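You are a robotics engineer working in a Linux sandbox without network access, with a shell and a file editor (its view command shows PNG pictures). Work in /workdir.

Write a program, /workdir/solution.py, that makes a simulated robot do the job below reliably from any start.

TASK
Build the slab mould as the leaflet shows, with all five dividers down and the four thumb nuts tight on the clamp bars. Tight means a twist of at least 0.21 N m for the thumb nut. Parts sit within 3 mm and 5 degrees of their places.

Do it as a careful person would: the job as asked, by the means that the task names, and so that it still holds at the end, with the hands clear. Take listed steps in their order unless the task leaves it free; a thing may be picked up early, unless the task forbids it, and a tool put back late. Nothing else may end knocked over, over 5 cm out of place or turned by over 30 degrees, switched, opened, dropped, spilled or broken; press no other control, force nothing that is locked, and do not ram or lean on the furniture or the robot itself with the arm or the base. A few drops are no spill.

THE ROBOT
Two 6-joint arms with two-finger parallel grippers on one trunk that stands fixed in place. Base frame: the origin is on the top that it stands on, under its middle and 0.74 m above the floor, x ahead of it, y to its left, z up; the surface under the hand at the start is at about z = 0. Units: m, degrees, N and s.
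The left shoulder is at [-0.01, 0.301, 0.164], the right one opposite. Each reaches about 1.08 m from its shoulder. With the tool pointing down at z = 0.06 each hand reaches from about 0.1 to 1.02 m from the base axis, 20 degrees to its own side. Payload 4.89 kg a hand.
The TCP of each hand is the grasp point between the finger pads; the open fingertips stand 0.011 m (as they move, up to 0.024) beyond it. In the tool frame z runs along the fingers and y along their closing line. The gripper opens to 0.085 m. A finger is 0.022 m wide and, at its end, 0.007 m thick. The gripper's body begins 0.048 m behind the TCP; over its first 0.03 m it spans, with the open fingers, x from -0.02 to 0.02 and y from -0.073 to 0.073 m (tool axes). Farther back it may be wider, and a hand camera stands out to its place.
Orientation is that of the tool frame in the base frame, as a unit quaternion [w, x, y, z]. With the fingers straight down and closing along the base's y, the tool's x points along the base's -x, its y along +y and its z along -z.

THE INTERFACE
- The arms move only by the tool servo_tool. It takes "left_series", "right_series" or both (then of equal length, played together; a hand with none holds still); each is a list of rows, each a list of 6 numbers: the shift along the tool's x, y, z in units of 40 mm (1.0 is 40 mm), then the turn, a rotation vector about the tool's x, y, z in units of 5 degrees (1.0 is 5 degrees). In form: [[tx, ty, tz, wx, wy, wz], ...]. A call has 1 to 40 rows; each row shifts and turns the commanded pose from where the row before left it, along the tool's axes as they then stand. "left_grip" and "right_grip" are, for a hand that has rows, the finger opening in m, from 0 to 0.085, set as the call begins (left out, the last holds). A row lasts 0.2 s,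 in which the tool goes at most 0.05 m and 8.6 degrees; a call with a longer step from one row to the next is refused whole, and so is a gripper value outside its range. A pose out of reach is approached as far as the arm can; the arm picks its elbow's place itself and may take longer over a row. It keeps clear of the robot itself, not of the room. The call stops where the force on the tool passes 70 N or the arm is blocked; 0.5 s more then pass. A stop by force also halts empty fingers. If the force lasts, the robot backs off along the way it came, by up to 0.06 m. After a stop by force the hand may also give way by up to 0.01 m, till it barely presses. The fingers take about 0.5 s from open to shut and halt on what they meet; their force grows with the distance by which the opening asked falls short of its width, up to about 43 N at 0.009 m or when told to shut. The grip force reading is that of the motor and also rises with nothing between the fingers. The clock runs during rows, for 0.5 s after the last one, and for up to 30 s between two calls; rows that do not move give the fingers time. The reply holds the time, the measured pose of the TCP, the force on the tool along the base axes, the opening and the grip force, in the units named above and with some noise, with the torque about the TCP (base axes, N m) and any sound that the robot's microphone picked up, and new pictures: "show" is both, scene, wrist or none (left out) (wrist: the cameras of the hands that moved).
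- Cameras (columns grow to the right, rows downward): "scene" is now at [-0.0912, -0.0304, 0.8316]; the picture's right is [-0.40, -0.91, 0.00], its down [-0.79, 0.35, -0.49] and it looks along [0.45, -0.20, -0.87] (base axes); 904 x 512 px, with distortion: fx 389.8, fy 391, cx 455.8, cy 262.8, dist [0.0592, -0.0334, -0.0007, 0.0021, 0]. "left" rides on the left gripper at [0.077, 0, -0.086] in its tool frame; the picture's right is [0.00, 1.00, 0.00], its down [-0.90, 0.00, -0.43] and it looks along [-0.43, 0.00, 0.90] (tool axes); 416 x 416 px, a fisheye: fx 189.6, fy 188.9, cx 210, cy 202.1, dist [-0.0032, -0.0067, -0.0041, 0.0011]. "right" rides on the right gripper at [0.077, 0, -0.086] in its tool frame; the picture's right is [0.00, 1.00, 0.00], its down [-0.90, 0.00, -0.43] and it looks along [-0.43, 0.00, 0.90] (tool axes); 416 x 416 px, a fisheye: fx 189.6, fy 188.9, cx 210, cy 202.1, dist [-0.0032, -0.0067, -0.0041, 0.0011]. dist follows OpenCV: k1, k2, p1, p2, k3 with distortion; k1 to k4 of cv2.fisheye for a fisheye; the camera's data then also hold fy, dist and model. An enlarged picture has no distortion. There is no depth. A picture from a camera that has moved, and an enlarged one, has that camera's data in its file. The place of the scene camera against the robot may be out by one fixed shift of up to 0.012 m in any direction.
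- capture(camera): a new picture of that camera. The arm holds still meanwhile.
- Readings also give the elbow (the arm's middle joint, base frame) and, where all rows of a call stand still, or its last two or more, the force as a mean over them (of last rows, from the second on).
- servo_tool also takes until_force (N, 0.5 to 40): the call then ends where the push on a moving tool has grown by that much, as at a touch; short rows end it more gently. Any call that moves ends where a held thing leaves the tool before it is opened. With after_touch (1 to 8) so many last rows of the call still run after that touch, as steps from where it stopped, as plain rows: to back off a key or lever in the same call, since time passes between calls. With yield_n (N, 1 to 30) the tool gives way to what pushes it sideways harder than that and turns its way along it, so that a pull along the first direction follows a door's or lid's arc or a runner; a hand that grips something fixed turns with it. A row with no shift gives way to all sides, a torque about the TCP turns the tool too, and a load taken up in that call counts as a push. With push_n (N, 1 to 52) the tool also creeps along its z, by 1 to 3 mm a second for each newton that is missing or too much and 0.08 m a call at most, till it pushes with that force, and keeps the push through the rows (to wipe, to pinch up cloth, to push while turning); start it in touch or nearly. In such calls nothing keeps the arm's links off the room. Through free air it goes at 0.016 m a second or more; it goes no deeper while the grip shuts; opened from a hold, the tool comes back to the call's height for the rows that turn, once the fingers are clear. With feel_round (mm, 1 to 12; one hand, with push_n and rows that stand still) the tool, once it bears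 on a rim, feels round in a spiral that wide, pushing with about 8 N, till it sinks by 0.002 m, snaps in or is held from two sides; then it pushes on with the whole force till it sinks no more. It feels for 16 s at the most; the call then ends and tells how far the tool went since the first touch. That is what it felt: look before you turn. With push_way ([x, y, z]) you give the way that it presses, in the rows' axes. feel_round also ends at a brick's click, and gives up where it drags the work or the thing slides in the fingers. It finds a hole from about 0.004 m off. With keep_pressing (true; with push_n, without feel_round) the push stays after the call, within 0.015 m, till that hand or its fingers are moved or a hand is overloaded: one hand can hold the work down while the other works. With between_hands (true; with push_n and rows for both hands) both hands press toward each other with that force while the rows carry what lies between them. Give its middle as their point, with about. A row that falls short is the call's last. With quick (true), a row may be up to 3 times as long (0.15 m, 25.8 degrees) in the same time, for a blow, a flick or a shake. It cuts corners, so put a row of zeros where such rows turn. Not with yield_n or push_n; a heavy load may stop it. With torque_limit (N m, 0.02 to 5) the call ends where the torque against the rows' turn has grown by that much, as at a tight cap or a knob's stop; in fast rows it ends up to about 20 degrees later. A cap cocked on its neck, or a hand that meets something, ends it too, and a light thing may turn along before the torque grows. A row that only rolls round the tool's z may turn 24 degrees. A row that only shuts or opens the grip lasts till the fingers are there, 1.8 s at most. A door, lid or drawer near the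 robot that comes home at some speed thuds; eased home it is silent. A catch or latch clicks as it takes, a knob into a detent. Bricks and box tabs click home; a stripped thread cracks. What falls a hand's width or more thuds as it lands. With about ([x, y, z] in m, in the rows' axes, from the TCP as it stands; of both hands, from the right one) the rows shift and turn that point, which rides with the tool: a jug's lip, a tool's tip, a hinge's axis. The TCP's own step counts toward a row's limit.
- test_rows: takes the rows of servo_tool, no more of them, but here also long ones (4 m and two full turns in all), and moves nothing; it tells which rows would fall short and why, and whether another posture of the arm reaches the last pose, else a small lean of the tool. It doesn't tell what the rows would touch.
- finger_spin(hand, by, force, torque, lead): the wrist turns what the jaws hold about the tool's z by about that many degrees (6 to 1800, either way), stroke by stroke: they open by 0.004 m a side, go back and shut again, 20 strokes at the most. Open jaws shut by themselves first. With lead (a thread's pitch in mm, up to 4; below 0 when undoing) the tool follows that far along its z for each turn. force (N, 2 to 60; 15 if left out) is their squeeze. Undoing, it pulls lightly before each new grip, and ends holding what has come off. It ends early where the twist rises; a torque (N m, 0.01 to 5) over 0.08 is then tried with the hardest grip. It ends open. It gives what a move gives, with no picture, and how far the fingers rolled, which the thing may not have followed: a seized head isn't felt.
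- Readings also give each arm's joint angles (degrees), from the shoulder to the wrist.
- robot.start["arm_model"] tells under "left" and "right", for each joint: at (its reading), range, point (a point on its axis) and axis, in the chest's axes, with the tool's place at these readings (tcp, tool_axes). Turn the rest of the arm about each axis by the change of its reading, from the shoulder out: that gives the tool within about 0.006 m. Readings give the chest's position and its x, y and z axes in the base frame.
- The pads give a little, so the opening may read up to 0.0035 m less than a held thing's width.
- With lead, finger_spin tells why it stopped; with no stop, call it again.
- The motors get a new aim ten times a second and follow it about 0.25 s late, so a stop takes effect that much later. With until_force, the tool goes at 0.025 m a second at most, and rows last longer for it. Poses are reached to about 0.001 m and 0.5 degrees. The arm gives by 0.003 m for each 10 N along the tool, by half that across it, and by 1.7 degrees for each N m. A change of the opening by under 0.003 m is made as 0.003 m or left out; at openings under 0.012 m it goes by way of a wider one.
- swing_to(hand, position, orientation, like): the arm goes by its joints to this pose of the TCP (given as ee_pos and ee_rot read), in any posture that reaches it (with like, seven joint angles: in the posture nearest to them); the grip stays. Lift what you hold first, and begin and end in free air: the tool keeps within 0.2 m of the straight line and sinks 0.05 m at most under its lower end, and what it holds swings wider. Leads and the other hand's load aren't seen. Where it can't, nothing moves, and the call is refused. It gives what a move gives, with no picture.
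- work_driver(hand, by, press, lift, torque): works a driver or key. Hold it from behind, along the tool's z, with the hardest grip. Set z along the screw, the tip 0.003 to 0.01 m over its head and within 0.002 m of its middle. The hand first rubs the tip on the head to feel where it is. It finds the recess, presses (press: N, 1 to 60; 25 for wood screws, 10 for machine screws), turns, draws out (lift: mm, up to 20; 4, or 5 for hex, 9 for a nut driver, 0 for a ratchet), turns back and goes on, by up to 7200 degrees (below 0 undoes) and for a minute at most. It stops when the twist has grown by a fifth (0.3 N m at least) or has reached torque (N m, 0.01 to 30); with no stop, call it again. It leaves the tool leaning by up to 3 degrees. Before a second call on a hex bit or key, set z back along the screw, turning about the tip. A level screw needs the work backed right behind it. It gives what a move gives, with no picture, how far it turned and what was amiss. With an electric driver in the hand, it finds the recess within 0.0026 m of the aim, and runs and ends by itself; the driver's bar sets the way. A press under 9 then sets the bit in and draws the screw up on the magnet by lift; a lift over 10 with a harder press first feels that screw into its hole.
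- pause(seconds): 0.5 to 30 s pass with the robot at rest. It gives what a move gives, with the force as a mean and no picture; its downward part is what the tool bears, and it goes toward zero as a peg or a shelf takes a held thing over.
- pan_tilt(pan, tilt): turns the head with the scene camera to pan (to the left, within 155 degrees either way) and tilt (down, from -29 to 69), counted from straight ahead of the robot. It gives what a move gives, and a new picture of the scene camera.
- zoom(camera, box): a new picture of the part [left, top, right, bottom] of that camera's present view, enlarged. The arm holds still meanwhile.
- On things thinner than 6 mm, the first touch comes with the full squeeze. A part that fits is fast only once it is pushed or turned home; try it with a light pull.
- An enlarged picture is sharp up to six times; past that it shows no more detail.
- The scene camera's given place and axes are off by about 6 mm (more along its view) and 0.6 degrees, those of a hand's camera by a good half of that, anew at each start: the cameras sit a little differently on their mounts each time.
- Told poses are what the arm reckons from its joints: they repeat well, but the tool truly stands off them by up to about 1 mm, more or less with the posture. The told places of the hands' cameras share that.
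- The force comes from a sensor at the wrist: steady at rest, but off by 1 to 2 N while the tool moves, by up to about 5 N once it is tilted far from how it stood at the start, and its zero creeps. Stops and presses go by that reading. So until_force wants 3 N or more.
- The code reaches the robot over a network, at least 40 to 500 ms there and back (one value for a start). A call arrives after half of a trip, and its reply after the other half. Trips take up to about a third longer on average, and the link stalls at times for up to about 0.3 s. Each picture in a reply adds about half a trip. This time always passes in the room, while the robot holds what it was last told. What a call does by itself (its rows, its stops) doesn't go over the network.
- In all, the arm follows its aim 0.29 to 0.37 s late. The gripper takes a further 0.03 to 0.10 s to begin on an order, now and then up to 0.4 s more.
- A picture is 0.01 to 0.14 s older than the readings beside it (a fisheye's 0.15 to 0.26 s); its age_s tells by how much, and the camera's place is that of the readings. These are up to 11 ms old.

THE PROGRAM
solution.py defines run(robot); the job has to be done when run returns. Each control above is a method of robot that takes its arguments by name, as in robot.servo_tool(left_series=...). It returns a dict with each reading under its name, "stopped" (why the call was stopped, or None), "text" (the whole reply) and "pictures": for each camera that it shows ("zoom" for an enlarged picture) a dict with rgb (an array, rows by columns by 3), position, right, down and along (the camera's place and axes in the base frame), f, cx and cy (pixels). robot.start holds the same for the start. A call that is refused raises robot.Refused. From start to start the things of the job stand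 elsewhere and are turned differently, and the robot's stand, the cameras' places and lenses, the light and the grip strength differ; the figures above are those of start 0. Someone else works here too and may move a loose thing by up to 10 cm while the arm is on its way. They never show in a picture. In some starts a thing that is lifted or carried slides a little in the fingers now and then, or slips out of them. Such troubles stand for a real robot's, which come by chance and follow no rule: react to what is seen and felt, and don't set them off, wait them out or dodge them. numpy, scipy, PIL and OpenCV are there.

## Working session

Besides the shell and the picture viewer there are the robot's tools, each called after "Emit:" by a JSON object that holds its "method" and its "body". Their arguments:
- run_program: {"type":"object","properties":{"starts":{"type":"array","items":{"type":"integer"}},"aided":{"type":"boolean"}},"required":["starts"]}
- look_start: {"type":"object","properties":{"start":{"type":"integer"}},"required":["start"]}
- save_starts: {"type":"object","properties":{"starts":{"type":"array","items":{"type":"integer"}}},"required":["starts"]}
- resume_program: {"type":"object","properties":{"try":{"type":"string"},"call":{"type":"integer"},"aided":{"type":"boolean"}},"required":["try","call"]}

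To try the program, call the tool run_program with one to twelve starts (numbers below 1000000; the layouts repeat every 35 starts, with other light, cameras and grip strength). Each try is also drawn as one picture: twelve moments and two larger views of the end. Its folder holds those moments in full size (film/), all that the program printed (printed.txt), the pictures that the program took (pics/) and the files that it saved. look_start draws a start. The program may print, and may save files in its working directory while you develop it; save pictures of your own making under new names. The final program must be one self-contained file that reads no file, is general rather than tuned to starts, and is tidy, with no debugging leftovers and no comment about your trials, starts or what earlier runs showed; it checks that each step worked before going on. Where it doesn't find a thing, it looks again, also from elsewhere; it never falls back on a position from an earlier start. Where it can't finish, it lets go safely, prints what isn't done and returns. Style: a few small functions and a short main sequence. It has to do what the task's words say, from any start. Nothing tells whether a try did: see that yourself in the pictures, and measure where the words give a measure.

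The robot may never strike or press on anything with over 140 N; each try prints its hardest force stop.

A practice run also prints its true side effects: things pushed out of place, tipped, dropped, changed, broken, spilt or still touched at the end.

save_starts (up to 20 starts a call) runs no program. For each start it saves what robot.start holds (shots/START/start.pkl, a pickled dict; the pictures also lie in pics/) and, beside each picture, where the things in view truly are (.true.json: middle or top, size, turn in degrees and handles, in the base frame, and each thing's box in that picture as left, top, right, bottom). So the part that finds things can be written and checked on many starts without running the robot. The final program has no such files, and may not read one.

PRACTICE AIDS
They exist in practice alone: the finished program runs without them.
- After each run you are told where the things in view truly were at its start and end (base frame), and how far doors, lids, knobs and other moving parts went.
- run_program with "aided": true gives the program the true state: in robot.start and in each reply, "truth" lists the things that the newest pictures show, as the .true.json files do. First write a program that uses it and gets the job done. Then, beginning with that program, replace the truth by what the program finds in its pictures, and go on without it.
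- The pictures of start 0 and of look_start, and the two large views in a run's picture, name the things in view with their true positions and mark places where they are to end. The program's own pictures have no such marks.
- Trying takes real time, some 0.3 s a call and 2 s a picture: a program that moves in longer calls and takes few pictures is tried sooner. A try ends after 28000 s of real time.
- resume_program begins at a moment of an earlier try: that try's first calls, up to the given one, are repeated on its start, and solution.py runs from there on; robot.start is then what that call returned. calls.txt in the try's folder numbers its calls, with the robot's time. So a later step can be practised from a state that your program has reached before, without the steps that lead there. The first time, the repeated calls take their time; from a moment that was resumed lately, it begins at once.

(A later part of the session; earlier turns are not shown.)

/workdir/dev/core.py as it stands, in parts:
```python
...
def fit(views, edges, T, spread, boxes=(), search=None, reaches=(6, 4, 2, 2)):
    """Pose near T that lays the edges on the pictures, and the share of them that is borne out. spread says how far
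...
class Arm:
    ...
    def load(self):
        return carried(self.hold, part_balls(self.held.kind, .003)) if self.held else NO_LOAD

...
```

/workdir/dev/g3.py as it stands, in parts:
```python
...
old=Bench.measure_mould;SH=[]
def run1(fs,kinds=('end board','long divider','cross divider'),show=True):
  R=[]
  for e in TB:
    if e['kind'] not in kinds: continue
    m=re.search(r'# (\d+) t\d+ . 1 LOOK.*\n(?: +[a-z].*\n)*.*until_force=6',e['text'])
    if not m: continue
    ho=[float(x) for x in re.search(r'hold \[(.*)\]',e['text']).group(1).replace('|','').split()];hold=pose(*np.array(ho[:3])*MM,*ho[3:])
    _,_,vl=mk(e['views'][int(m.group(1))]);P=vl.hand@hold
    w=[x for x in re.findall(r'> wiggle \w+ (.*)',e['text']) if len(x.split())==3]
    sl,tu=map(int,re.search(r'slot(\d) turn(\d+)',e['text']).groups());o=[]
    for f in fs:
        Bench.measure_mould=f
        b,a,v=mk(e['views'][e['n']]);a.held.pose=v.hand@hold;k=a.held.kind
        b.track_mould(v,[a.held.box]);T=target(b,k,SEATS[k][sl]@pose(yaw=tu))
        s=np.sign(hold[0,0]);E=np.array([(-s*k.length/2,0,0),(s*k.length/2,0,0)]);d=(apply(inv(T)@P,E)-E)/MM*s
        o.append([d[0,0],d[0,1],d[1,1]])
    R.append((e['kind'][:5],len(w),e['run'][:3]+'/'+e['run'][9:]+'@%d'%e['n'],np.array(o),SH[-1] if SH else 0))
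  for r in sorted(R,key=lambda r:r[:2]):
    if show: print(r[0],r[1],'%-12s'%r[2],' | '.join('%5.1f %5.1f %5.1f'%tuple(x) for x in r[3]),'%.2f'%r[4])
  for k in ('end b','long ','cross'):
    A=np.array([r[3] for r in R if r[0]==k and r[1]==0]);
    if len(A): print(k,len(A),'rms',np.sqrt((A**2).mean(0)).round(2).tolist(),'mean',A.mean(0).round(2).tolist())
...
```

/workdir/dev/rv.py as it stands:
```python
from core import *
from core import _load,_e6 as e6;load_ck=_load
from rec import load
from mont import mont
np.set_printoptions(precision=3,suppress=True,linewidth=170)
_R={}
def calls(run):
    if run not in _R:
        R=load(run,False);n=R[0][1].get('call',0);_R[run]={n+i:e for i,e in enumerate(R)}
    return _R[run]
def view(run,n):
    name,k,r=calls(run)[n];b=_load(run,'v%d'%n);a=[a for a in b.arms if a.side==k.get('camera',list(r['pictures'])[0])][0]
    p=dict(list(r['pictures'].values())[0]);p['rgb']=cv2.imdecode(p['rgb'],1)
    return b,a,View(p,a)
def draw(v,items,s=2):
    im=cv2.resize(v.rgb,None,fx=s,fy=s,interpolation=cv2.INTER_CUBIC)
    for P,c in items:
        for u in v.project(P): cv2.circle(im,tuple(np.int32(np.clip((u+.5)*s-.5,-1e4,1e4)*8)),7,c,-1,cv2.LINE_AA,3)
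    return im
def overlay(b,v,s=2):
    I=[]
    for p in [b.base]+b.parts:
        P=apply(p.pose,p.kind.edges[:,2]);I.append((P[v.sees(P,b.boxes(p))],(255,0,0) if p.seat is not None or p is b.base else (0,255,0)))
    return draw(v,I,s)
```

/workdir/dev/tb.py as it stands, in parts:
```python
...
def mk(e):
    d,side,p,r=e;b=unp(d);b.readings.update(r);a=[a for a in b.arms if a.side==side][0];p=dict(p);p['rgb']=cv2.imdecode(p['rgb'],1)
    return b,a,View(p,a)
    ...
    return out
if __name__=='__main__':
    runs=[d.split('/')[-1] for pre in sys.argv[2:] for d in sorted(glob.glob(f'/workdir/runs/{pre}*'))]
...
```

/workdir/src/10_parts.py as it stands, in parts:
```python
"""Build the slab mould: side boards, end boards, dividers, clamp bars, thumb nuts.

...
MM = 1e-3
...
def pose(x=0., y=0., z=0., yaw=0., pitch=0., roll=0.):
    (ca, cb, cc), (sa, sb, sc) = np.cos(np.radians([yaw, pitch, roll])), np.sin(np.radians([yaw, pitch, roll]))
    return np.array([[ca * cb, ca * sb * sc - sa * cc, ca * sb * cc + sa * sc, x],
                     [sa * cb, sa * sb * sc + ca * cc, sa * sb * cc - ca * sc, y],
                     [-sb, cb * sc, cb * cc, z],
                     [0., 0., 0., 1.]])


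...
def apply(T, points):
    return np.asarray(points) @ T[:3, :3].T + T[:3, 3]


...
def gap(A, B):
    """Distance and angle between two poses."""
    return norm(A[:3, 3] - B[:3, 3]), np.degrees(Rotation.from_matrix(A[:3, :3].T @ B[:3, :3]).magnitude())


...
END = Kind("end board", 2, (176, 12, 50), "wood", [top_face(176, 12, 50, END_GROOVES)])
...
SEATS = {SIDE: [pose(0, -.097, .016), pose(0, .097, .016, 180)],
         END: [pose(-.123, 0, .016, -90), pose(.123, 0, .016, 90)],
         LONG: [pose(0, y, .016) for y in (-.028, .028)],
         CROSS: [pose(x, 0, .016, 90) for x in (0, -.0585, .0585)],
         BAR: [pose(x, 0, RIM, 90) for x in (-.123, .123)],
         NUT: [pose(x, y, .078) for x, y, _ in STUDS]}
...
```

```bash
cd /workdir/dev && cat > g4.py <<'E'
import pickle,re,sys,numpy as np
TB=pickle.load(open('tb1.pkl','rb'))
for e in TB:
    if e['kind'][:4] in sys.argv[1:] and 'wiggle' in e['text']:
        t=e['text'];print('##',e['run'],e['n'],e['kind'],re.search(r'slot\d',t).group(0),re.search(r'hand\[.*?\]',t).group(0),re.search(r'hold .*',t).group(0),re.search(r'mould.*\] ?(.*)',t).group(1)[:72])
        hz=float(re.search(r'hold \[\S+ \S+ (\S+)',t).group(1));P0=None
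        t=t[t.rindex('LOOK',0,t.index('until_force=6'))-20:]
        for l in t.split('\n'):
            m=re.search(r'# (\d+) t\d+ . (\d+) (.*?) ?\[(\S+) (\S+) (\S+) \| (\S+) (\S+) (\S+)\] F (\S+) (\S+) (\S+) M (\S+) (\S+) (\S+) w\S+(.*)',l)
            if not m: continue
            if 'grip' in m.group(3): break
            v=np.array(m.groups()[3:15],float);y=np.radians(v[3]);R=np.array([[np.cos(y),np.sin(y)],[-np.sin(y),np.cos(y)]])
            if P0 is None: P0=v;continue
            if m.group(3).startswith('until'): print('   sink'+m.group(3)[11:],m.group(16).strip()[:4],end='');continue
            if m.group(2)=='2': continue
            d=v-P0;print('   wig' if m.group(2)=='30' else '','xy %.1f %.1f z %.1f F %.1f %.1f %.1f Mp %.2f;'%(*R@d[:2],v[2]+hz,*R@d[6:8],d[8],(R@d[9:11])[1]),end='')
        print()
E
python3 g4.py cros long
```

```text
## 035_start20 416 cross divider slot2 hand[0.0 0.0 47.0 | 0.0 0.0 0.0] hold [-0.3 0.3 -47.4 | -0.0 0.0 0.0] 1.00 s1(0.8 -1.1 -0.3) l0(-0.0 -0.7 -0.1) l1(-0.0 0.1 -0.1) e0(1.1 0.1 0.2) s
   sink=6  xy -0.8 -0.0 z 62.8 F -3.9 0.3 2.3 Mp -0.03;   wig xy -1.0 0.3 z 58.3 F -12.6 -0.1 4.1 Mp 0.00;   wig xy 2.7 -0.0 z 53.6 F -0.5 0.3 -0.4 Mp -0.11;   sink=7 STOP xy 2.3 -0.6 z 15.2 F -0.0 1.0 -0.1 Mp -0.07;
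## 036_start36 186 long divider slot1 hand[0.0 0.0 47.0 | 0.0 0.0 0.0] hold [1.2 0.3 -47.0 | 0.0 0.0 0.0] 1.00 s1(0.6 -0.6 -0.3) s0(0.6 -1.2 -0.2) e1(0.6 0.7 0.5) e0(-0.9 0.1 0.4)
   sink=6  xy 0.2 0.1 z 62.8 F 0.5 -0.2 3.1 Mp 0.31;   wig xy 0.9 0.2 z 58.1 F 0.2 0.4 0.2 Mp 0.05;   sink=7 STOP xy 1.3 0.2 z 16.2 F 0.4 0.0 1.0 Mp -0.09;
## 036_start36 250 cross divider slot1 hand[0.0 0.0 47.0 | 0.0 0.0 0.0] hold [1.8 0.1 -46.5 | -0.0 0.0 -0.0] 1.00 s1(1.0 -0.5 -0.2) s0(-0.1 -0.8 -0.2) l1(0.0 0.1 0.2) l0(0.0 -0.8 0.2) e1
   sink=6  xy -0.7 -0.1 z 62.6 F -2.4 0.3 1.7 Mp -0.02;   wig xy 0.8 -0.0 z 58.3 F -0.3 0.3 -0.2 Mp -0.04;   sink=7 STOP xy 1.2 0.0 z 16.0 F 0.0 0.4 0.5 Mp -0.04;
## 036_start38 190 long divider slot0 hand[0.0 0.0 47.0 | 0.0 0.0 0.0] hold [-0.5 0.1 -47.7 | 0.0 0.0 -0.0] 0.97 s1(1.1 0.2 0.2) s0(-1.0 -0.4 0.0) l1(0.1 0.1 0.1) e1(-0.7 1.5 0.0) e0(1.
   sink=6  xy -0.1 0.2 z 63.2 F -1.5 -0.1 2.7 Mp -0.24;   wig xy -0.7 0.3 z 59.3 F -1.4 1.6 4.8 Mp -0.35;   wig xy -1.5 -0.2 z 53.7 F -0.3 0.3 0.1 Mp -0.08;   sink=7 STOP xy -1.4 0.1 z 15.8 F 0.9 0.1 2.3 Mp 0.17;
## 036_start41 238 cross divider slot0 hand[0.0 0.0 47.0 | 0.0 0.0 0.0] hold [0.1 0.4 -46.7 | -0.0 0.0 0.0] 1.00 s0(-0.3 0.6 0.1) s1(-0.6 -0.6 0.3) l0(0.0 -1.2 0.3) l1(-0.0 0.3 0.3) e0(
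   sink=6 STOP xy -0.0 0.9 z 66.5 F 0.5 0.3 0.5 Mp 0.08;   wig xy 0.1 0.2 z 62.5 F -0.3 0.1 0.2 Mp -0.02;   sink=7 STOP xy 0.4 0.1 z 16.2 F 0.2 0.5 0.8 Mp 0.04;
## 036_start45 230 long divider slot0 hand[0.0 0.0 47.0 | 0.0 0.0 0.0] hold [0.7 0.7 -43.3 | 0.0 0.0 -0.0] 0.97 s0(0.1 -0.9 0.0) s1(1.9 -0.1 -0.6) l1(-0.0 -0.0 -0.1) e1(-0.6 0.8 0.8) e
   sink=6  xy -0.9 -0.4 z 63.2 F -2.1 -0.1 2.9 Mp -0.09;   wig xy 0.7 0.2 z 58.4 F 0.1 -0.5 0.1 Mp 0.07;   sink=7 STOP xy 1.2 0.2 z 19.3 F 0.0 -0.6 1.3 Mp 0.12;   wig xy 1.8 0.7 z 19.2 F -0.7 -0.1 11.8 Mp 0.21;   sink=12 STOP xy 1.7 -0.3 z 18.7 F -0.1 -0.5 0.2 Mp 0.01;   wig xy 1.6 0.5 z 18.4 F 1.0 -0.7 11.7 Mp 0.09;   sink=18  xy 1.6 0.9 z 17.3 F -1.0 -4.1 27.4 Mp 0.05;
## 036_start45 264 cross divider slot1 hand[0.0 0.0 47.0 | 0.0 0.0 0.0] hold [0.3 0.6 -46.9 | -0.0 0.0 0.0] 0.96 s0(-0.5 -0.7 0.2) s1(-0.2 -0.1 0.0) l1(-0.0 0.4 0.2) l0(-0.0 -1.5 0.2) e
   sink=6  xy 1.7 -0.4 z 63.7 F 3.8 -0.3 3.3 Mp 0.03;   wig xy 2.3 -0.3 z 60.7 F 8.6 -0.2 5.9 Mp 0.16;   wig xy -1.9 -0.2 z 53.5 F 0.2 0.9 0.0 Mp 0.05;   sink=7 STOP xy -1.8 0.1 z 16.1 F 0.1 0.3 1.3 Mp -0.15;
## 036_start67 303 cross divider slot2 hand[0.0 0.0 47.0 | 0.0 0.0 0.0] hold [0.9 0.4 -46.4 | 0.0 0.0 -0.0] 1.00 s0(-0.2 0.4 -0.0) s1(0.0 0.6 0.1) l0(0.0 -0.6 -0.1) l1(0.0 0.2 -0.0) e0(
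   sink=6 STOP xy -0.2 0.3 z 66.0 F 0.6 1.1 -0.1 Mp 0.09;   wig xy -0.4 -0.1 z 62.1 F 0.5 0.2 -0.4 Mp 0.11;   sink=7 STOP xy -0.2 0.3 z 16.2 F 0.3 0.8 0.0 Mp 0.08;
## 037_start102 294 long divider slot1 hand[0.0 0.0 47.0 | 0.0 0.0 0.0] hold [1.7 1.0 -58.9 | -0.1 0.0 0.0] 0.93 s0(0.9 -1.0 0.2) s1(1.6 -1.4 -0.1) l0(0.0 -1.4 0.1) e0(1.2 0.4 0.8) e1(-
   sink=6  xy 0.3 0.1 z 63.7 F -0.3 0.6 2.7 Mp -0.28;   wig xy -1.4 -0.1 z 58.6 F 0.2 1.2 -0.1 Mp 0.02;   sink=7 STOP xy -1.7 0.6 z 15.4 F -0.1 0.7 1.5 Mp 0.14;
## 037_start102 322 cross divider slot2 hand[0.0 0.0 47.0 | 0.0 0.0 0.0] hold [0.6 0.7 -53.3 | -0.1 0.0 0.0] 0.90 s0(1.1 -0.7 0.3) s1(1.5 -1.5 -0.1) l0(-0.0 -1.2 0.2) e0(1.3 0.2 0.7) e1(
   sink=6 STOP xy -0.3 0.1 z 64.9 F 0.0 0.2 0.0 Mp -0.00;   wig xy -0.5 0.2 z 60.9 F 0.3 0.1 0.1 Mp 0.02;   sink=7 STOP xy -0.4 -0.2 z 15.8 F 0.0 0.2 0.2 Mp 0.01;
## 037_start102 352 cross divider slot0 hand[0.0 0.0 47.0 | 0.0 0.0 0.0] hold [0.5 0.7 -46.3 | -0.0 0.0 0.0] 0.90 s0(1.4 -0.7 0.3) s1(0.4 -1.1 -0.0) l0(0.0 -1.3 0.2) e0(1.7 0.2 0.4) e1(-
   sink=6 STOP xy 0.1 0.0 z 66.4 F 0.1 -0.1 0.4 Mp -0.00;   wig xy 0.6 0.3 z 63.5 F 3.7 0.4 2.8 Mp 0.00;   wig xy -0.9 0.1 z 57.8 F 0.3 0.2 0.4 Mp 0.04;   sink=7 STOP xy -0.8 0.0 z 16.1 F 0.4 0.3 1.3 Mp -0.05;
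## 037_start44 930 long divider slot1 hand[0.0 0.0 47.0 | 0.0 0.0 0.0] hold [-2.0 0.6 -52.3 | -0.1 0.0 0.0] 0.93 s0(-1.7 -0.5 0.2) s1(1.1 -0.3 -0.3) e1(-0.6 1.6 -0.5) l0(-0.0 -0.5 -0.5)
   sink=6 STOP xy -0.2 -0.4 z 64.6 F 1.1 0.5 1.0 Mp 0.03;   wig xy -0.6 0.0 z 61.1 F 4.9 0.4 2.4 Mp 0.18;   wig xy -2.4 0.4 z 56.7 F 1.0 1.3 0.4 Mp 0.05;   sink=7 STOP xy -2.8 0.3 z 15.4 F 0.1 0.7 0.8 Mp -0.07;
## 037_start44 960 cross divider slot1 hand[0.0 0.0 47.0 | 0.0 0.0 0.0] hold [-2.2 0.5 -47.5 | -0.1 0.0 0.0] 0.80 s0(-1.1 -0.3 0.1) s1(1.2 -0.4 -0.4) e1(-1.2 2.1 -0.2) l1(-0.0 -1.6 -0.1)
   sink=6  xy -0.8 0.2 z 62.6 F -3.2 0.7 2.8 Mp -0.03;   wig xy -0.7 -0.2 z 57.8 F -7.6 1.1 2.3 Mp 0.13;   wig xy 2.1 -0.1 z 53.1 F -0.1 1.1 -0.1 Mp -0.03;   sink=7 STOP xy 2.6 -0.1 z 15.6 F -0.1 0.6 0.3 Mp -0.04;
## 037_start49 210 long divider slot0 hand[0.0 0.0 47.0 | 0.0 0.0 0.0] hold [1.3 -0.1 -46.7 | -0.0 0.0 -0.0] 0.96 s0(-0.1 -0.6 0.1) s1(-0.2 -0.6 -0.3) l1(0.0 -0.3 0.1) e0(1.0 0.4 -0.3) e
   sink=6  xy 0.0 0.0 z 63.2 F -0.5 -0.5 3.0 Mp -0.37;   wig xy -0.8 0.0 z 57.6 F 0.7 -0.5 -0.1 Mp -0.01;   sink=7 STOP xy -1.0 -0.1 z 16.5 F 0.1 -0.4 1.5 Mp 0.15;
## 037_start56 319 long divider slot0 hand[0.0 0.0 47.0 | 0.0 0.0 0.0] hold [-1.4 0.2 -47.8 | 0.1 0.0 -0.0] 0.97 s1(-0.5 -1.3 0.2) s0(-0.6 -0.8 0.0) l1(0.0 -0.1 0.1) e0(1.1 -0.2 -0.5) e
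   sink=6  xy 0.7 0.0 z 63.8 F -0.7 0.4 2.9 Mp -0.42;   wig xy -1.7 0.2 z 58.4 F -0.3 0.4 -0.1 Mp -0.05;   sink=7 STOP xy -2.5 0.1 z 16.1 F -0.1 0.2 1.3 Mp 0.19;
## 037_start58 248 long divider slot0 hand[0.0 0.0 47.0 | 0.0 0.0 0.0] hold [0.0 0.1 -43.4 | 0.1 0.0 0.0] 1.00 s1(0.2 -0.4 0.1) s0(-0.7 -0.4 0.1) e1(0.7 0.6 0.0) e0(0.4 -0.8 -0.2)
   sink=6  xy 0.1 0.1 z 62.4 F 0.4 -0.8 0.4 Mp 0.03;   sink=7 STOP xy 0.5 0.3 z 19.2 F 0.6 -1.5 1.0 Mp 0.12;   wig xy 0.7 0.7 z 19.1 F 1.3 -0.5 8.5 Mp 0.15;   sink=12 STOP xy 0.0 0.0 z 19.2 F 0.8 -0.3 0.5 Mp 0.13;   wig xy 0.9 0.7 z 19.1 F 0.4 -0.4 8.0 Mp 0.11;   sink=18  xy 1.2 0.6 z 19.2 F -2.8 -1.3 22.0 Mp 0.18;
## 037_start58 391 cross divider slot1 hand[0.0 0.0 47.0 | 0.0 0.0 0.0] hold [0.2 0.5 -46.8 | -0.0 0.0 0.0] 1.00 s1(-0.4 0.6 0.2) s0(-0.7 0.0 0.4) l1(0.0 -0.2 0.3) e1(0.6 -0.1 -0.6) e0(
   sink=6  xy 0.4 -0.0 z 63.3 F 0.5 0.2 4.0 Mp 0.25;   wig xy 1.5 0.1 z 57.9 F -0.0 0.3 -0.1 Mp 0.00;   sink=7 STOP xy 2.1 0.0 z 16.0 F 0.1 0.0 0.7 Mp -0.11;
## 037_start61 288 long divider slot0 hand[0.0 0.0 47.0 | 0.0 0.0 0.0] hold [1.8 -0.0 -45.9 | 0.0 0.0 0.0] 1.00 s0(2.0 -1.5 -0.0) s1(0.3 -0.3 -0.1) e0(-0.6 2.1 0.4) e1(-1.0 -0.1 0.9)
   sink=6  xy 0.9 0.4 z 64.1 F 2.9 0.4 3.5 Mp 0.24;   wig xy 0.2 1.1 z 60.0 F 6.3 0.2 3.7 Mp 0.26;   wig xy -2.5 0.3 z 54.6 F 1.0 1.2 2.7 Mp 0.29;   sink=15 
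## 037_start61 403 long divider slot0 hand[0.0 0.0 47.0 | 0.0 0.0 0.0] hold [0.7 0.3 -47.6 | 0.1 0.0 0.0] 0.97 s0(2.0 0.3 0.3) s1(-1.2 -0.0 -0.3) e0(1.1 1.5 0.5) e1(0.6 -1.0 0.0) l1(0
   sink=6  xy 0.1 -0.0 z 63.5 F -0.9 0.0 3.2 Mp -0.34;   wig xy -0.9 0.1 z 57.5 F 0.2 0.2 0.0 Mp 0.03;   sink=7 STOP xy -1.1 -0.5 z 16.3 F -0.4 0.1 2.3 Mp 0.18;
## 037_start69 1017 long divider slot0 hand[29.0 0.0 47.0 | 180.0 0.0 0.0] hold [29.2 0.5 -47.0 | 180.0 0.0 0.0] 0.95 s1(0.0 -0.8 0.3) s0(0.7 -1.1 0.1) e1(-0.1 -0.7 0.0) l1(0.0 -0.4 0.1) e0(
   sink=6 STOP xy -0.3 -0.1 z 65.9 F 0.2 -0.3 -0.3 Mp -0.04;   wig xy 0.2 -0.3 z 61.6 F 0.1 -0.5 -0.3 Mp -0.05;   sink=7 STOP xy 0.3 -0.2 z 16.0 F -0.0 -1.0 1.1 Mp -0.01;
## 037_start69 1066 cross divider slot2 hand[3.5 0.0 48.4 | 0.0 12.0 0.0] hold [6.5 0.2 -48.1 | -0.1 -12.0 0.0] 0.96 s1(0.3 -1.1 0.3) s0(0.5 -0.8 0.1) e1(-0.8 -0.3 0.1) l1(-0.0 -0.1 0.2) l0
   sink=6 STOP xy 0.2 0.7 z 66.2 F 0.8 -0.5 -0.6 Mp 0.10;   wig xy 1.0 0.5 z 62.5 F -0.3 -0.3 0.2 Mp 0.09;   sink=7 STOP xy 1.0 0.3 z 16.2 F 0.5 -0.4 1.1 Mp 0.05;
## 037_start70 246 cross divider slot1 hand[0.0 0.0 47.0 | 0.0 0.0 0.0] hold [0.2 0.8 -46.7 | -0.0 0.0 0.0] 1.00 s0(-1.0 -0.2 -0.1) s1(0.8 0.7 0.1) l1(0.0 0.2 -0.0) l0(0.0 0.1 0.1) e0(-
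   sink=6  xy -0.1 1.0 z 61.9 F 1.0 0.5 1.3 Mp 0.04;   wig xy -1.0 0.4 z 57.3 F 0.7 0.2 1.0 Mp 0.02;   sink=7 STOP xy -0.9 0.6 z 37.5 F 0.3 0.2 1.3 Mp -0.02;   wig xy -1.3 0.9 z 33.3 F 0.7 0.0 0.9 Mp -0.02;   sink=12 STOP xy -1.6 0.4 z 16.0 F 0.4 -0.2 1.0 Mp 0.08;
```

```bash
cd /workdir/dev && cat > g5.py <<'E'
from tb import *
TB=pickle.load(open('tb1.pkl','rb'))
def hs2(arm, view):
    kind, T = arm.held.kind, view.hand @ arm.hold
    across = np.ptp(kind.edges[..., 0], axis=1) < .1 * MM
    edges = np.repeat(kind.edges, 1 + 2 * across * (kind is END), 0)
    spread = dict(x=.003, y=.0005, yaw=.3)
    best, share = fit([view], edges, T, spread, reaches=(3, 2, 2))
    for free, gain in ((dict(z=.004), .08), (dict(z=.004, pitch=3), .15)):
        if share < 1 - gain:
            S, better = max((fit([view], edges, T @ pose(x * MM, 0, z * MM), {**spread, **free})
                             for x in (0, -4, 4) for z in (0, -5, -10)), key=lambda f: f[1] - 2 * gap(f[0], T)[0])
            if better > share + gain:
                best, share = S, better
    return best, share
def go1(fs,kinds):
  for kind in kinds:
   for e in TB:
    if e['kind']!=kind: continue
    m=re.search(r'LOOK \[\S+ \S+ (\S+) .*\n.*grip=0.0[1-9]',e['text'])
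    b,a,v=mk(e['views'][e['n']]);k=a.held.kind
    true=(SEATS[k][0][2,3]*1e3-float(m.group(1))) - (v.hand@a.hold-v.hand)[2,3]*1e3 if m else np.nan
    o=[]
    for f in fs:
        T,s=f(a,v);D=inv(v.hand@a.hold)@T;top=apply(D,(0,0,k.height))[0]*np.sign(a.hold[0,0])
        o.append('%5.1f %5.1f p%4.1f %.2f'%(top*1e3,D[2,3]*1e3,np.degrees(D[0,2]),s))
    print(kind[:4],'%-12s'%(e['run'][:3]+'/'+e['run'][9:]+'@%d'%e['n']),'w%d'%e['text'].count('wiggle'),'x%3.0f'%(a.hold[0,3]*1e3),'true dz %5.1f'%true,'|',' | '.join(o))
if __name__=='__main__': go1([held_solid,hs2],['end board']);go1([held_solid],['side board','clamp bar'])
E
python3 g5.py
```

```text
end  036/36@129   w0 x -1 true dz   0.1 |   0.7   0.0 p-0.0 0.96 |   0.6   0.0 p-0.0 0.97
end  036/36@153   w0 x -1 true dz  -0.5 |  -0.0   0.0 p 0.0 1.00 |  -0.0   0.0 p 0.0 1.00
end  036/38@92    w0 x  0 true dz   0.6 |  -0.1   0.0 p 0.0 0.97 |   0.0   1.2 p 0.0 1.00
end  036/38@117   w0 x -0 true dz  -0.2 |   0.2   0.0 p 0.0 0.97 |   0.1  -0.0 p 0.0 0.97
end  036/41@112   w1 x -0 true dz  -4.6 |   0.6  -5.4 p-0.0 1.00 |   0.6  -5.7 p-0.0 0.97
end  036/41@141   w0 x -0 true dz   0.1 |  -0.4  -0.0 p-0.0 0.94 |  -0.5  -0.0 p-0.0 0.94
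end  036/45@136   w0 x  0 true dz   0.2 |   0.0   0.0 p 0.0 0.92 |   0.1   0.0 p 0.0 0.95
end  036/45@162   w0 x  0 true dz   0.1 |   0.1   0.0 p-0.0 1.00 |   0.1   0.0 p-0.0 1.00
end  036/67@109   w0 x  0 true dz   0.3 |  -0.5  -0.0 p 0.0 1.00 |  -0.5  -0.0 p 0.0 1.00
end  036/67@134   w0 x 47 true dz   0.1 |  -0.4   0.0 p-0.0 0.92 |  -0.4  -0.0 p-0.0 0.94
end  037/102@137  w0 x  1 true dz   0.3 |  -0.4   0.0 p 0.0 0.96 |  -0.3   0.0 p 0.0 0.97
end  037/102@161  w0 x  1 true dz   0.0 |   0.3   0.0 p 0.0 1.00 |   0.2  -0.0 p 0.0 1.00
end  037/44@126   w2 x  0 true dz -12.0 |  -3.1  -3.6 p 0.0 0.95 |  -0.3   0.0 p 0.0 0.85
end  037/44@206   w0 x  1 true dz   0.3 |   0.2   0.0 p-0.0 0.97 |   0.1   0.0 p-0.0 0.98
end  037/44@863   w0 x  0 true dz  -6.3 |  -0.2  -7.1 p-0.0 0.96 |  -1.5  -4.6 p-0.0 0.95
end  037/49@112   w0 x  1 true dz  -0.0 |   0.7   0.0 p-0.0 0.97 |   0.5  -1.7 p-0.0 1.00
end  037/49@137   w0 x -1 true dz   0.1 |   0.2   0.0 p-0.0 1.00 |   0.2   0.0 p-0.0 1.00
end  037/50@118   w0 x -1 true dz  -0.0 |   0.2  -1.3 p-0.0 1.00 |   0.2  -1.3 p-0.0 1.00
end  037/50@143   w0 x 30 true dz   0.3 |   0.8   0.0 p-0.0 1.00 |   0.8   0.0 p-0.0 1.00
end  037/56@224   w0 x  1 true dz  -0.4 |   0.5  -0.0 p 0.0 0.97 |   0.5   0.0 p 0.0 1.00
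end  037/56@248   w0 x-28 true dz  -0.2 |  -0.2   0.0 p 0.0 1.00 |  -0.3   0.0 p 0.0 1.00
end  037/58@122   w0 x  1 true dz  -0.0 |  -0.1   0.0 p-0.0 1.00 |  -0.1   0.0 p-0.0 1.00
end  037/58@148   w0 x  1 true dz   0.0 |  -0.0   0.0 p-0.0 1.00 |  -0.0   0.0 p-0.0 1.00
end  037/61@165   w0 x  0 true dz  -0.2 |   0.8   0.0 p-0.0 0.81 |   0.6  -1.5 p-0.0 0.93
end  037/61@193   w0 x 16 true dz   0.6 |   0.5   0.0 p-0.0 0.94 |   0.5   0.0 p-0.0 0.88
end  037/69@119   w0 x -1 true dz  -0.1 |  -0.3   0.0 p-0.0 1.00 |  -0.3   0.0 p-0.0 1.00
end  037/69@296   w2 x  0 true dz   nan |   0.4  -4.6 p 0.0 0.97 |   0.3  -4.7 p 0.0 0.97
end  037/69@323   w2 x  0 true dz   nan |   0.5  -0.0 p 0.0 0.94 |   0.4   0.0 p 0.0 0.97
end  037/69@352   w2 x  1 true dz   nan |   0.3   0.0 p-0.0 0.94 |   0.2   0.0 p-0.0 0.97
end  037/69@379   w2 x -1 true dz   nan |   0.5   0.0 p-0.0 0.94 |   0.4  -1.2 p-0.0 0.97
end  037/69@406   w2 x -1 true dz   nan |   0.3   0.0 p 0.0 0.97 |   0.2   0.0 p 0.0 0.97
end  037/69@943   w2 x  0 true dz  -1.3 |   0.2   0.0 p-0.0 0.94 |   0.1   0.0 p-0.0 0.97
end  037/70@130   w0 x  1 true dz  -0.1 |  -0.0   0.0 p-0.0 0.97 |  -0.1   0.0 p-0.0 0.98
end  037/70@154   w0 x  0 true dz   0.0 |  -0.3   0.0 p-0.0 0.97 |  -0.3   0.0 p-0.0 0.97
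end  037/80@112   w2 x -0 true dz  -2.7 |   0.2  -0.0 p-0.0 0.90 |  -0.0  -1.8 p-0.0 0.97
end  037/80@154   w0 x  1 true dz  -0.0 |  -0.0   0.0 p 0.0 0.97 |  -0.0   0.0 p 0.0 0.92
side 036/36@45    w1 x  1 true dz  -0.9 |  -0.0  -0.0 p 0.0 0.92
side 036/36@74    w0 x -1 true dz  -0.6 |  -0.1   0.0 p 0.0 0.94
side 036/38@44    w0 x  1 true dz  -0.2 |   0.1   0.0 p 0.0 0.97
side 036/38@68    w0 x-29 true dz   0.3 |  -0.1   0.0 p 0.0 0.92
side 036/41@44    w1 x -1 true dz  -0.2 |  -0.1   0.0 p-0.0 1.00
side 036/41@85    w1 x -1 true dz   0.3 |  -0.2   0.0 p 0.0 0.98
side 036/45@45    w0 x -0 true dz  -0.0 |  -0.2  -0.0 p-0.0 0.98
side 036/45@70    w0 x-16 true dz  -0.3 |   0.1  -0.0 p-0.0 0.93
side 036/67@45    w0 x -1 true dz  -0.2 |  -0.3   0.0 p 0.0 0.97
side 036/67@82    w0 x -0 true dz   0.2 |   0.1  -0.0 p-0.0 0.93
side 037/102@43   w0 x -0 true dz  -0.3 |  -0.1   0.0 p 0.0 0.98
side 037/102@111  w0 x -0 true dz  -0.6 |   0.2  -0.0 p-0.0 1.00
side 037/44@49    w0 x  0 true dz  -0.3 |  -0.2   0.0 p 0.0 0.96
side 037/44@101   w0 x  0 true dz  -6.8 |  -0.4  -7.3 p 0.0 1.00
side 037/49@42    w0 x  0 true dz  -0.4 |   0.0  -0.0 p-0.0 0.91
side 037/49@82    w1 x  1 true dz  -0.3 |  -0.0   0.0 p-0.0 0.94
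side 037/50@42    w2 x -0 true dz   0.0 |  -0.1   0.0 p-0.0 1.00
side 037/50@87    w1 x -1 true dz   0.0 |   0.0  -0.0 p-0.0 1.00
side 037/56@162   w0 x -0 true dz  -0.2 |  -0.1   0.0 p-0.0 0.95
side 037/56@198   w1 x  0 true dz  -7.0 |   0.0  -6.3 p-0.0 1.00
side 037/58@50    w0 x  1 true dz  -0.3 |  -0.1   0.0 p-0.0 1.00
side 037/58@98    w0 x  1 true dz  -0.2 |  -0.1   0.0 p 0.0 1.00
side 037/61@42    w1 x-16 true dz   0.2 |  -0.8   0.0 p 0.0 0.99
side 037/61@119   w0 x -8 true dz   nan |   1.7   2.0 p 0.0 0.29
side 037/61@138   w0 x -7 true dz  -0.3 |  -0.1   0.0 p-0.0 0.96
side 037/69@43    w0 x -0 true dz  -0.3 |  -0.1   0.0 p-0.0 0.95
side 037/69@93    w0 x -0 true dz  -0.2 |  -0.1   0.0 p-0.0 0.98
side 037/70@48    w0 x -1 true dz  -0.2 |  -0.2   0.0 p-0.0 0.97
side 037/70@100   w1 x  8 true dz   0.2 |  -0.1   0.0 p 0.0 1.00
side 037/80@45    w0 x -0 true dz  -0.2 |  -0.2   0.0 p-0.0 1.00
side 037/80@74    w0 x-16 true dz   0.2 |   0.2   0.0 p 0.0 0.94
clam 036/36@334   w1 x  1 true dz  -0.1 |   0.1   0.0 p-0.0 1.00
clam 036/36@360   w0 x  1 true dz   0.1 |   0.2   0.0 p-0.0 0.77
clam 036/38@305   w0 x  0 true dz  -0.1 |   0.3   0.0 p-0.0 0.94
clam 036/38@401   w0 x  1 true dz  -0.0 |   0.0  -0.0 p-0.0 0.96
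clam 036/41@327   w0 x  0 true dz   0.1 |   0.2   0.0 p-0.0 0.92
clam 036/41@353   w0 x  3 true dz  -1.6 |   0.7   0.0 p 0.0 0.94
clam 036/45@364   w0 x -0 true dz  -0.1 |   0.3   0.0 p-0.0 0.95
clam 036/45@412   w0 x  0 true dz  -0.1 |   0.1   0.0 p-0.0 0.96
clam 036/67@361   w1 x  0 true dz   0.4 |   0.2   0.0 p 0.0 0.98
clam 036/67@410   w1 x  1 true dz   0.0 |   0.1  -0.0 p 0.0 0.79
clam 037/102@412  w0 x-29 true dz  -0.4 |   0.5   0.0 p 0.0 0.97
clam 037/102@473  w0 x -0 true dz  -0.4 |   0.1   0.0 p 0.0 0.98
clam 037/44@1044  w2 x  0 true dz  -2.2 |   0.9   0.0 p-0.0 0.89
clam 037/44@1088  w0 x  0 true dz   0.5 |   0.3   0.0 p 0.0 0.92
clam 037/49@321   w0 x -1 true dz   0.1 |   0.1   0.0 p 0.0 0.94
clam 037/49@372   w1 x  0 true dz  -0.1 |   0.3  -0.0 p 0.0 1.00
clam 037/50@323   w0 x -1 true dz   0.5 |   0.0   0.0 p-0.0 1.00
clam 037/50@364   w0 x  6 true dz  -0.4 |   0.4   0.0 p 0.0 0.98
clam 037/56@435   w0 x -1 true dz   0.1 |  -0.1   0.0 p-0.0 1.00
clam 037/56@460   w1 x  2 true dz   0.1 |   0.2   0.0 p 0.0 1.00
clam 037/58@419   w1 x  0 true dz   0.7 |   0.7   0.0 p-0.0 0.94
clam 037/58@475   w0 x -0 true dz   0.1 |   0.1   0.0 p 0.0 0.96
clam 037/61@511   w0 x  1 true dz  -0.4 |  -0.2  -1.4 p 0.0 0.94
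clam 037/61@792   w0 x  1 true dz   0.2 |   0.1  -0.0 p 0.0 0.96
clam 037/70@333   w1 x -0 true dz   0.3 |   0.3   0.0 p 0.0 0.78
clam 037/70@362   w2 x -0 true dz   0.8 |   0.2   0.0 p 0.0 0.91
clam 037/80@341   w0 x  1 true dz   0.1 |   0.3   0.0 p 0.0 0.98
clam 037/80@445   w2 x -1 true dz  -2.3 |   0.7   0.0 p-0.0 0.94
```

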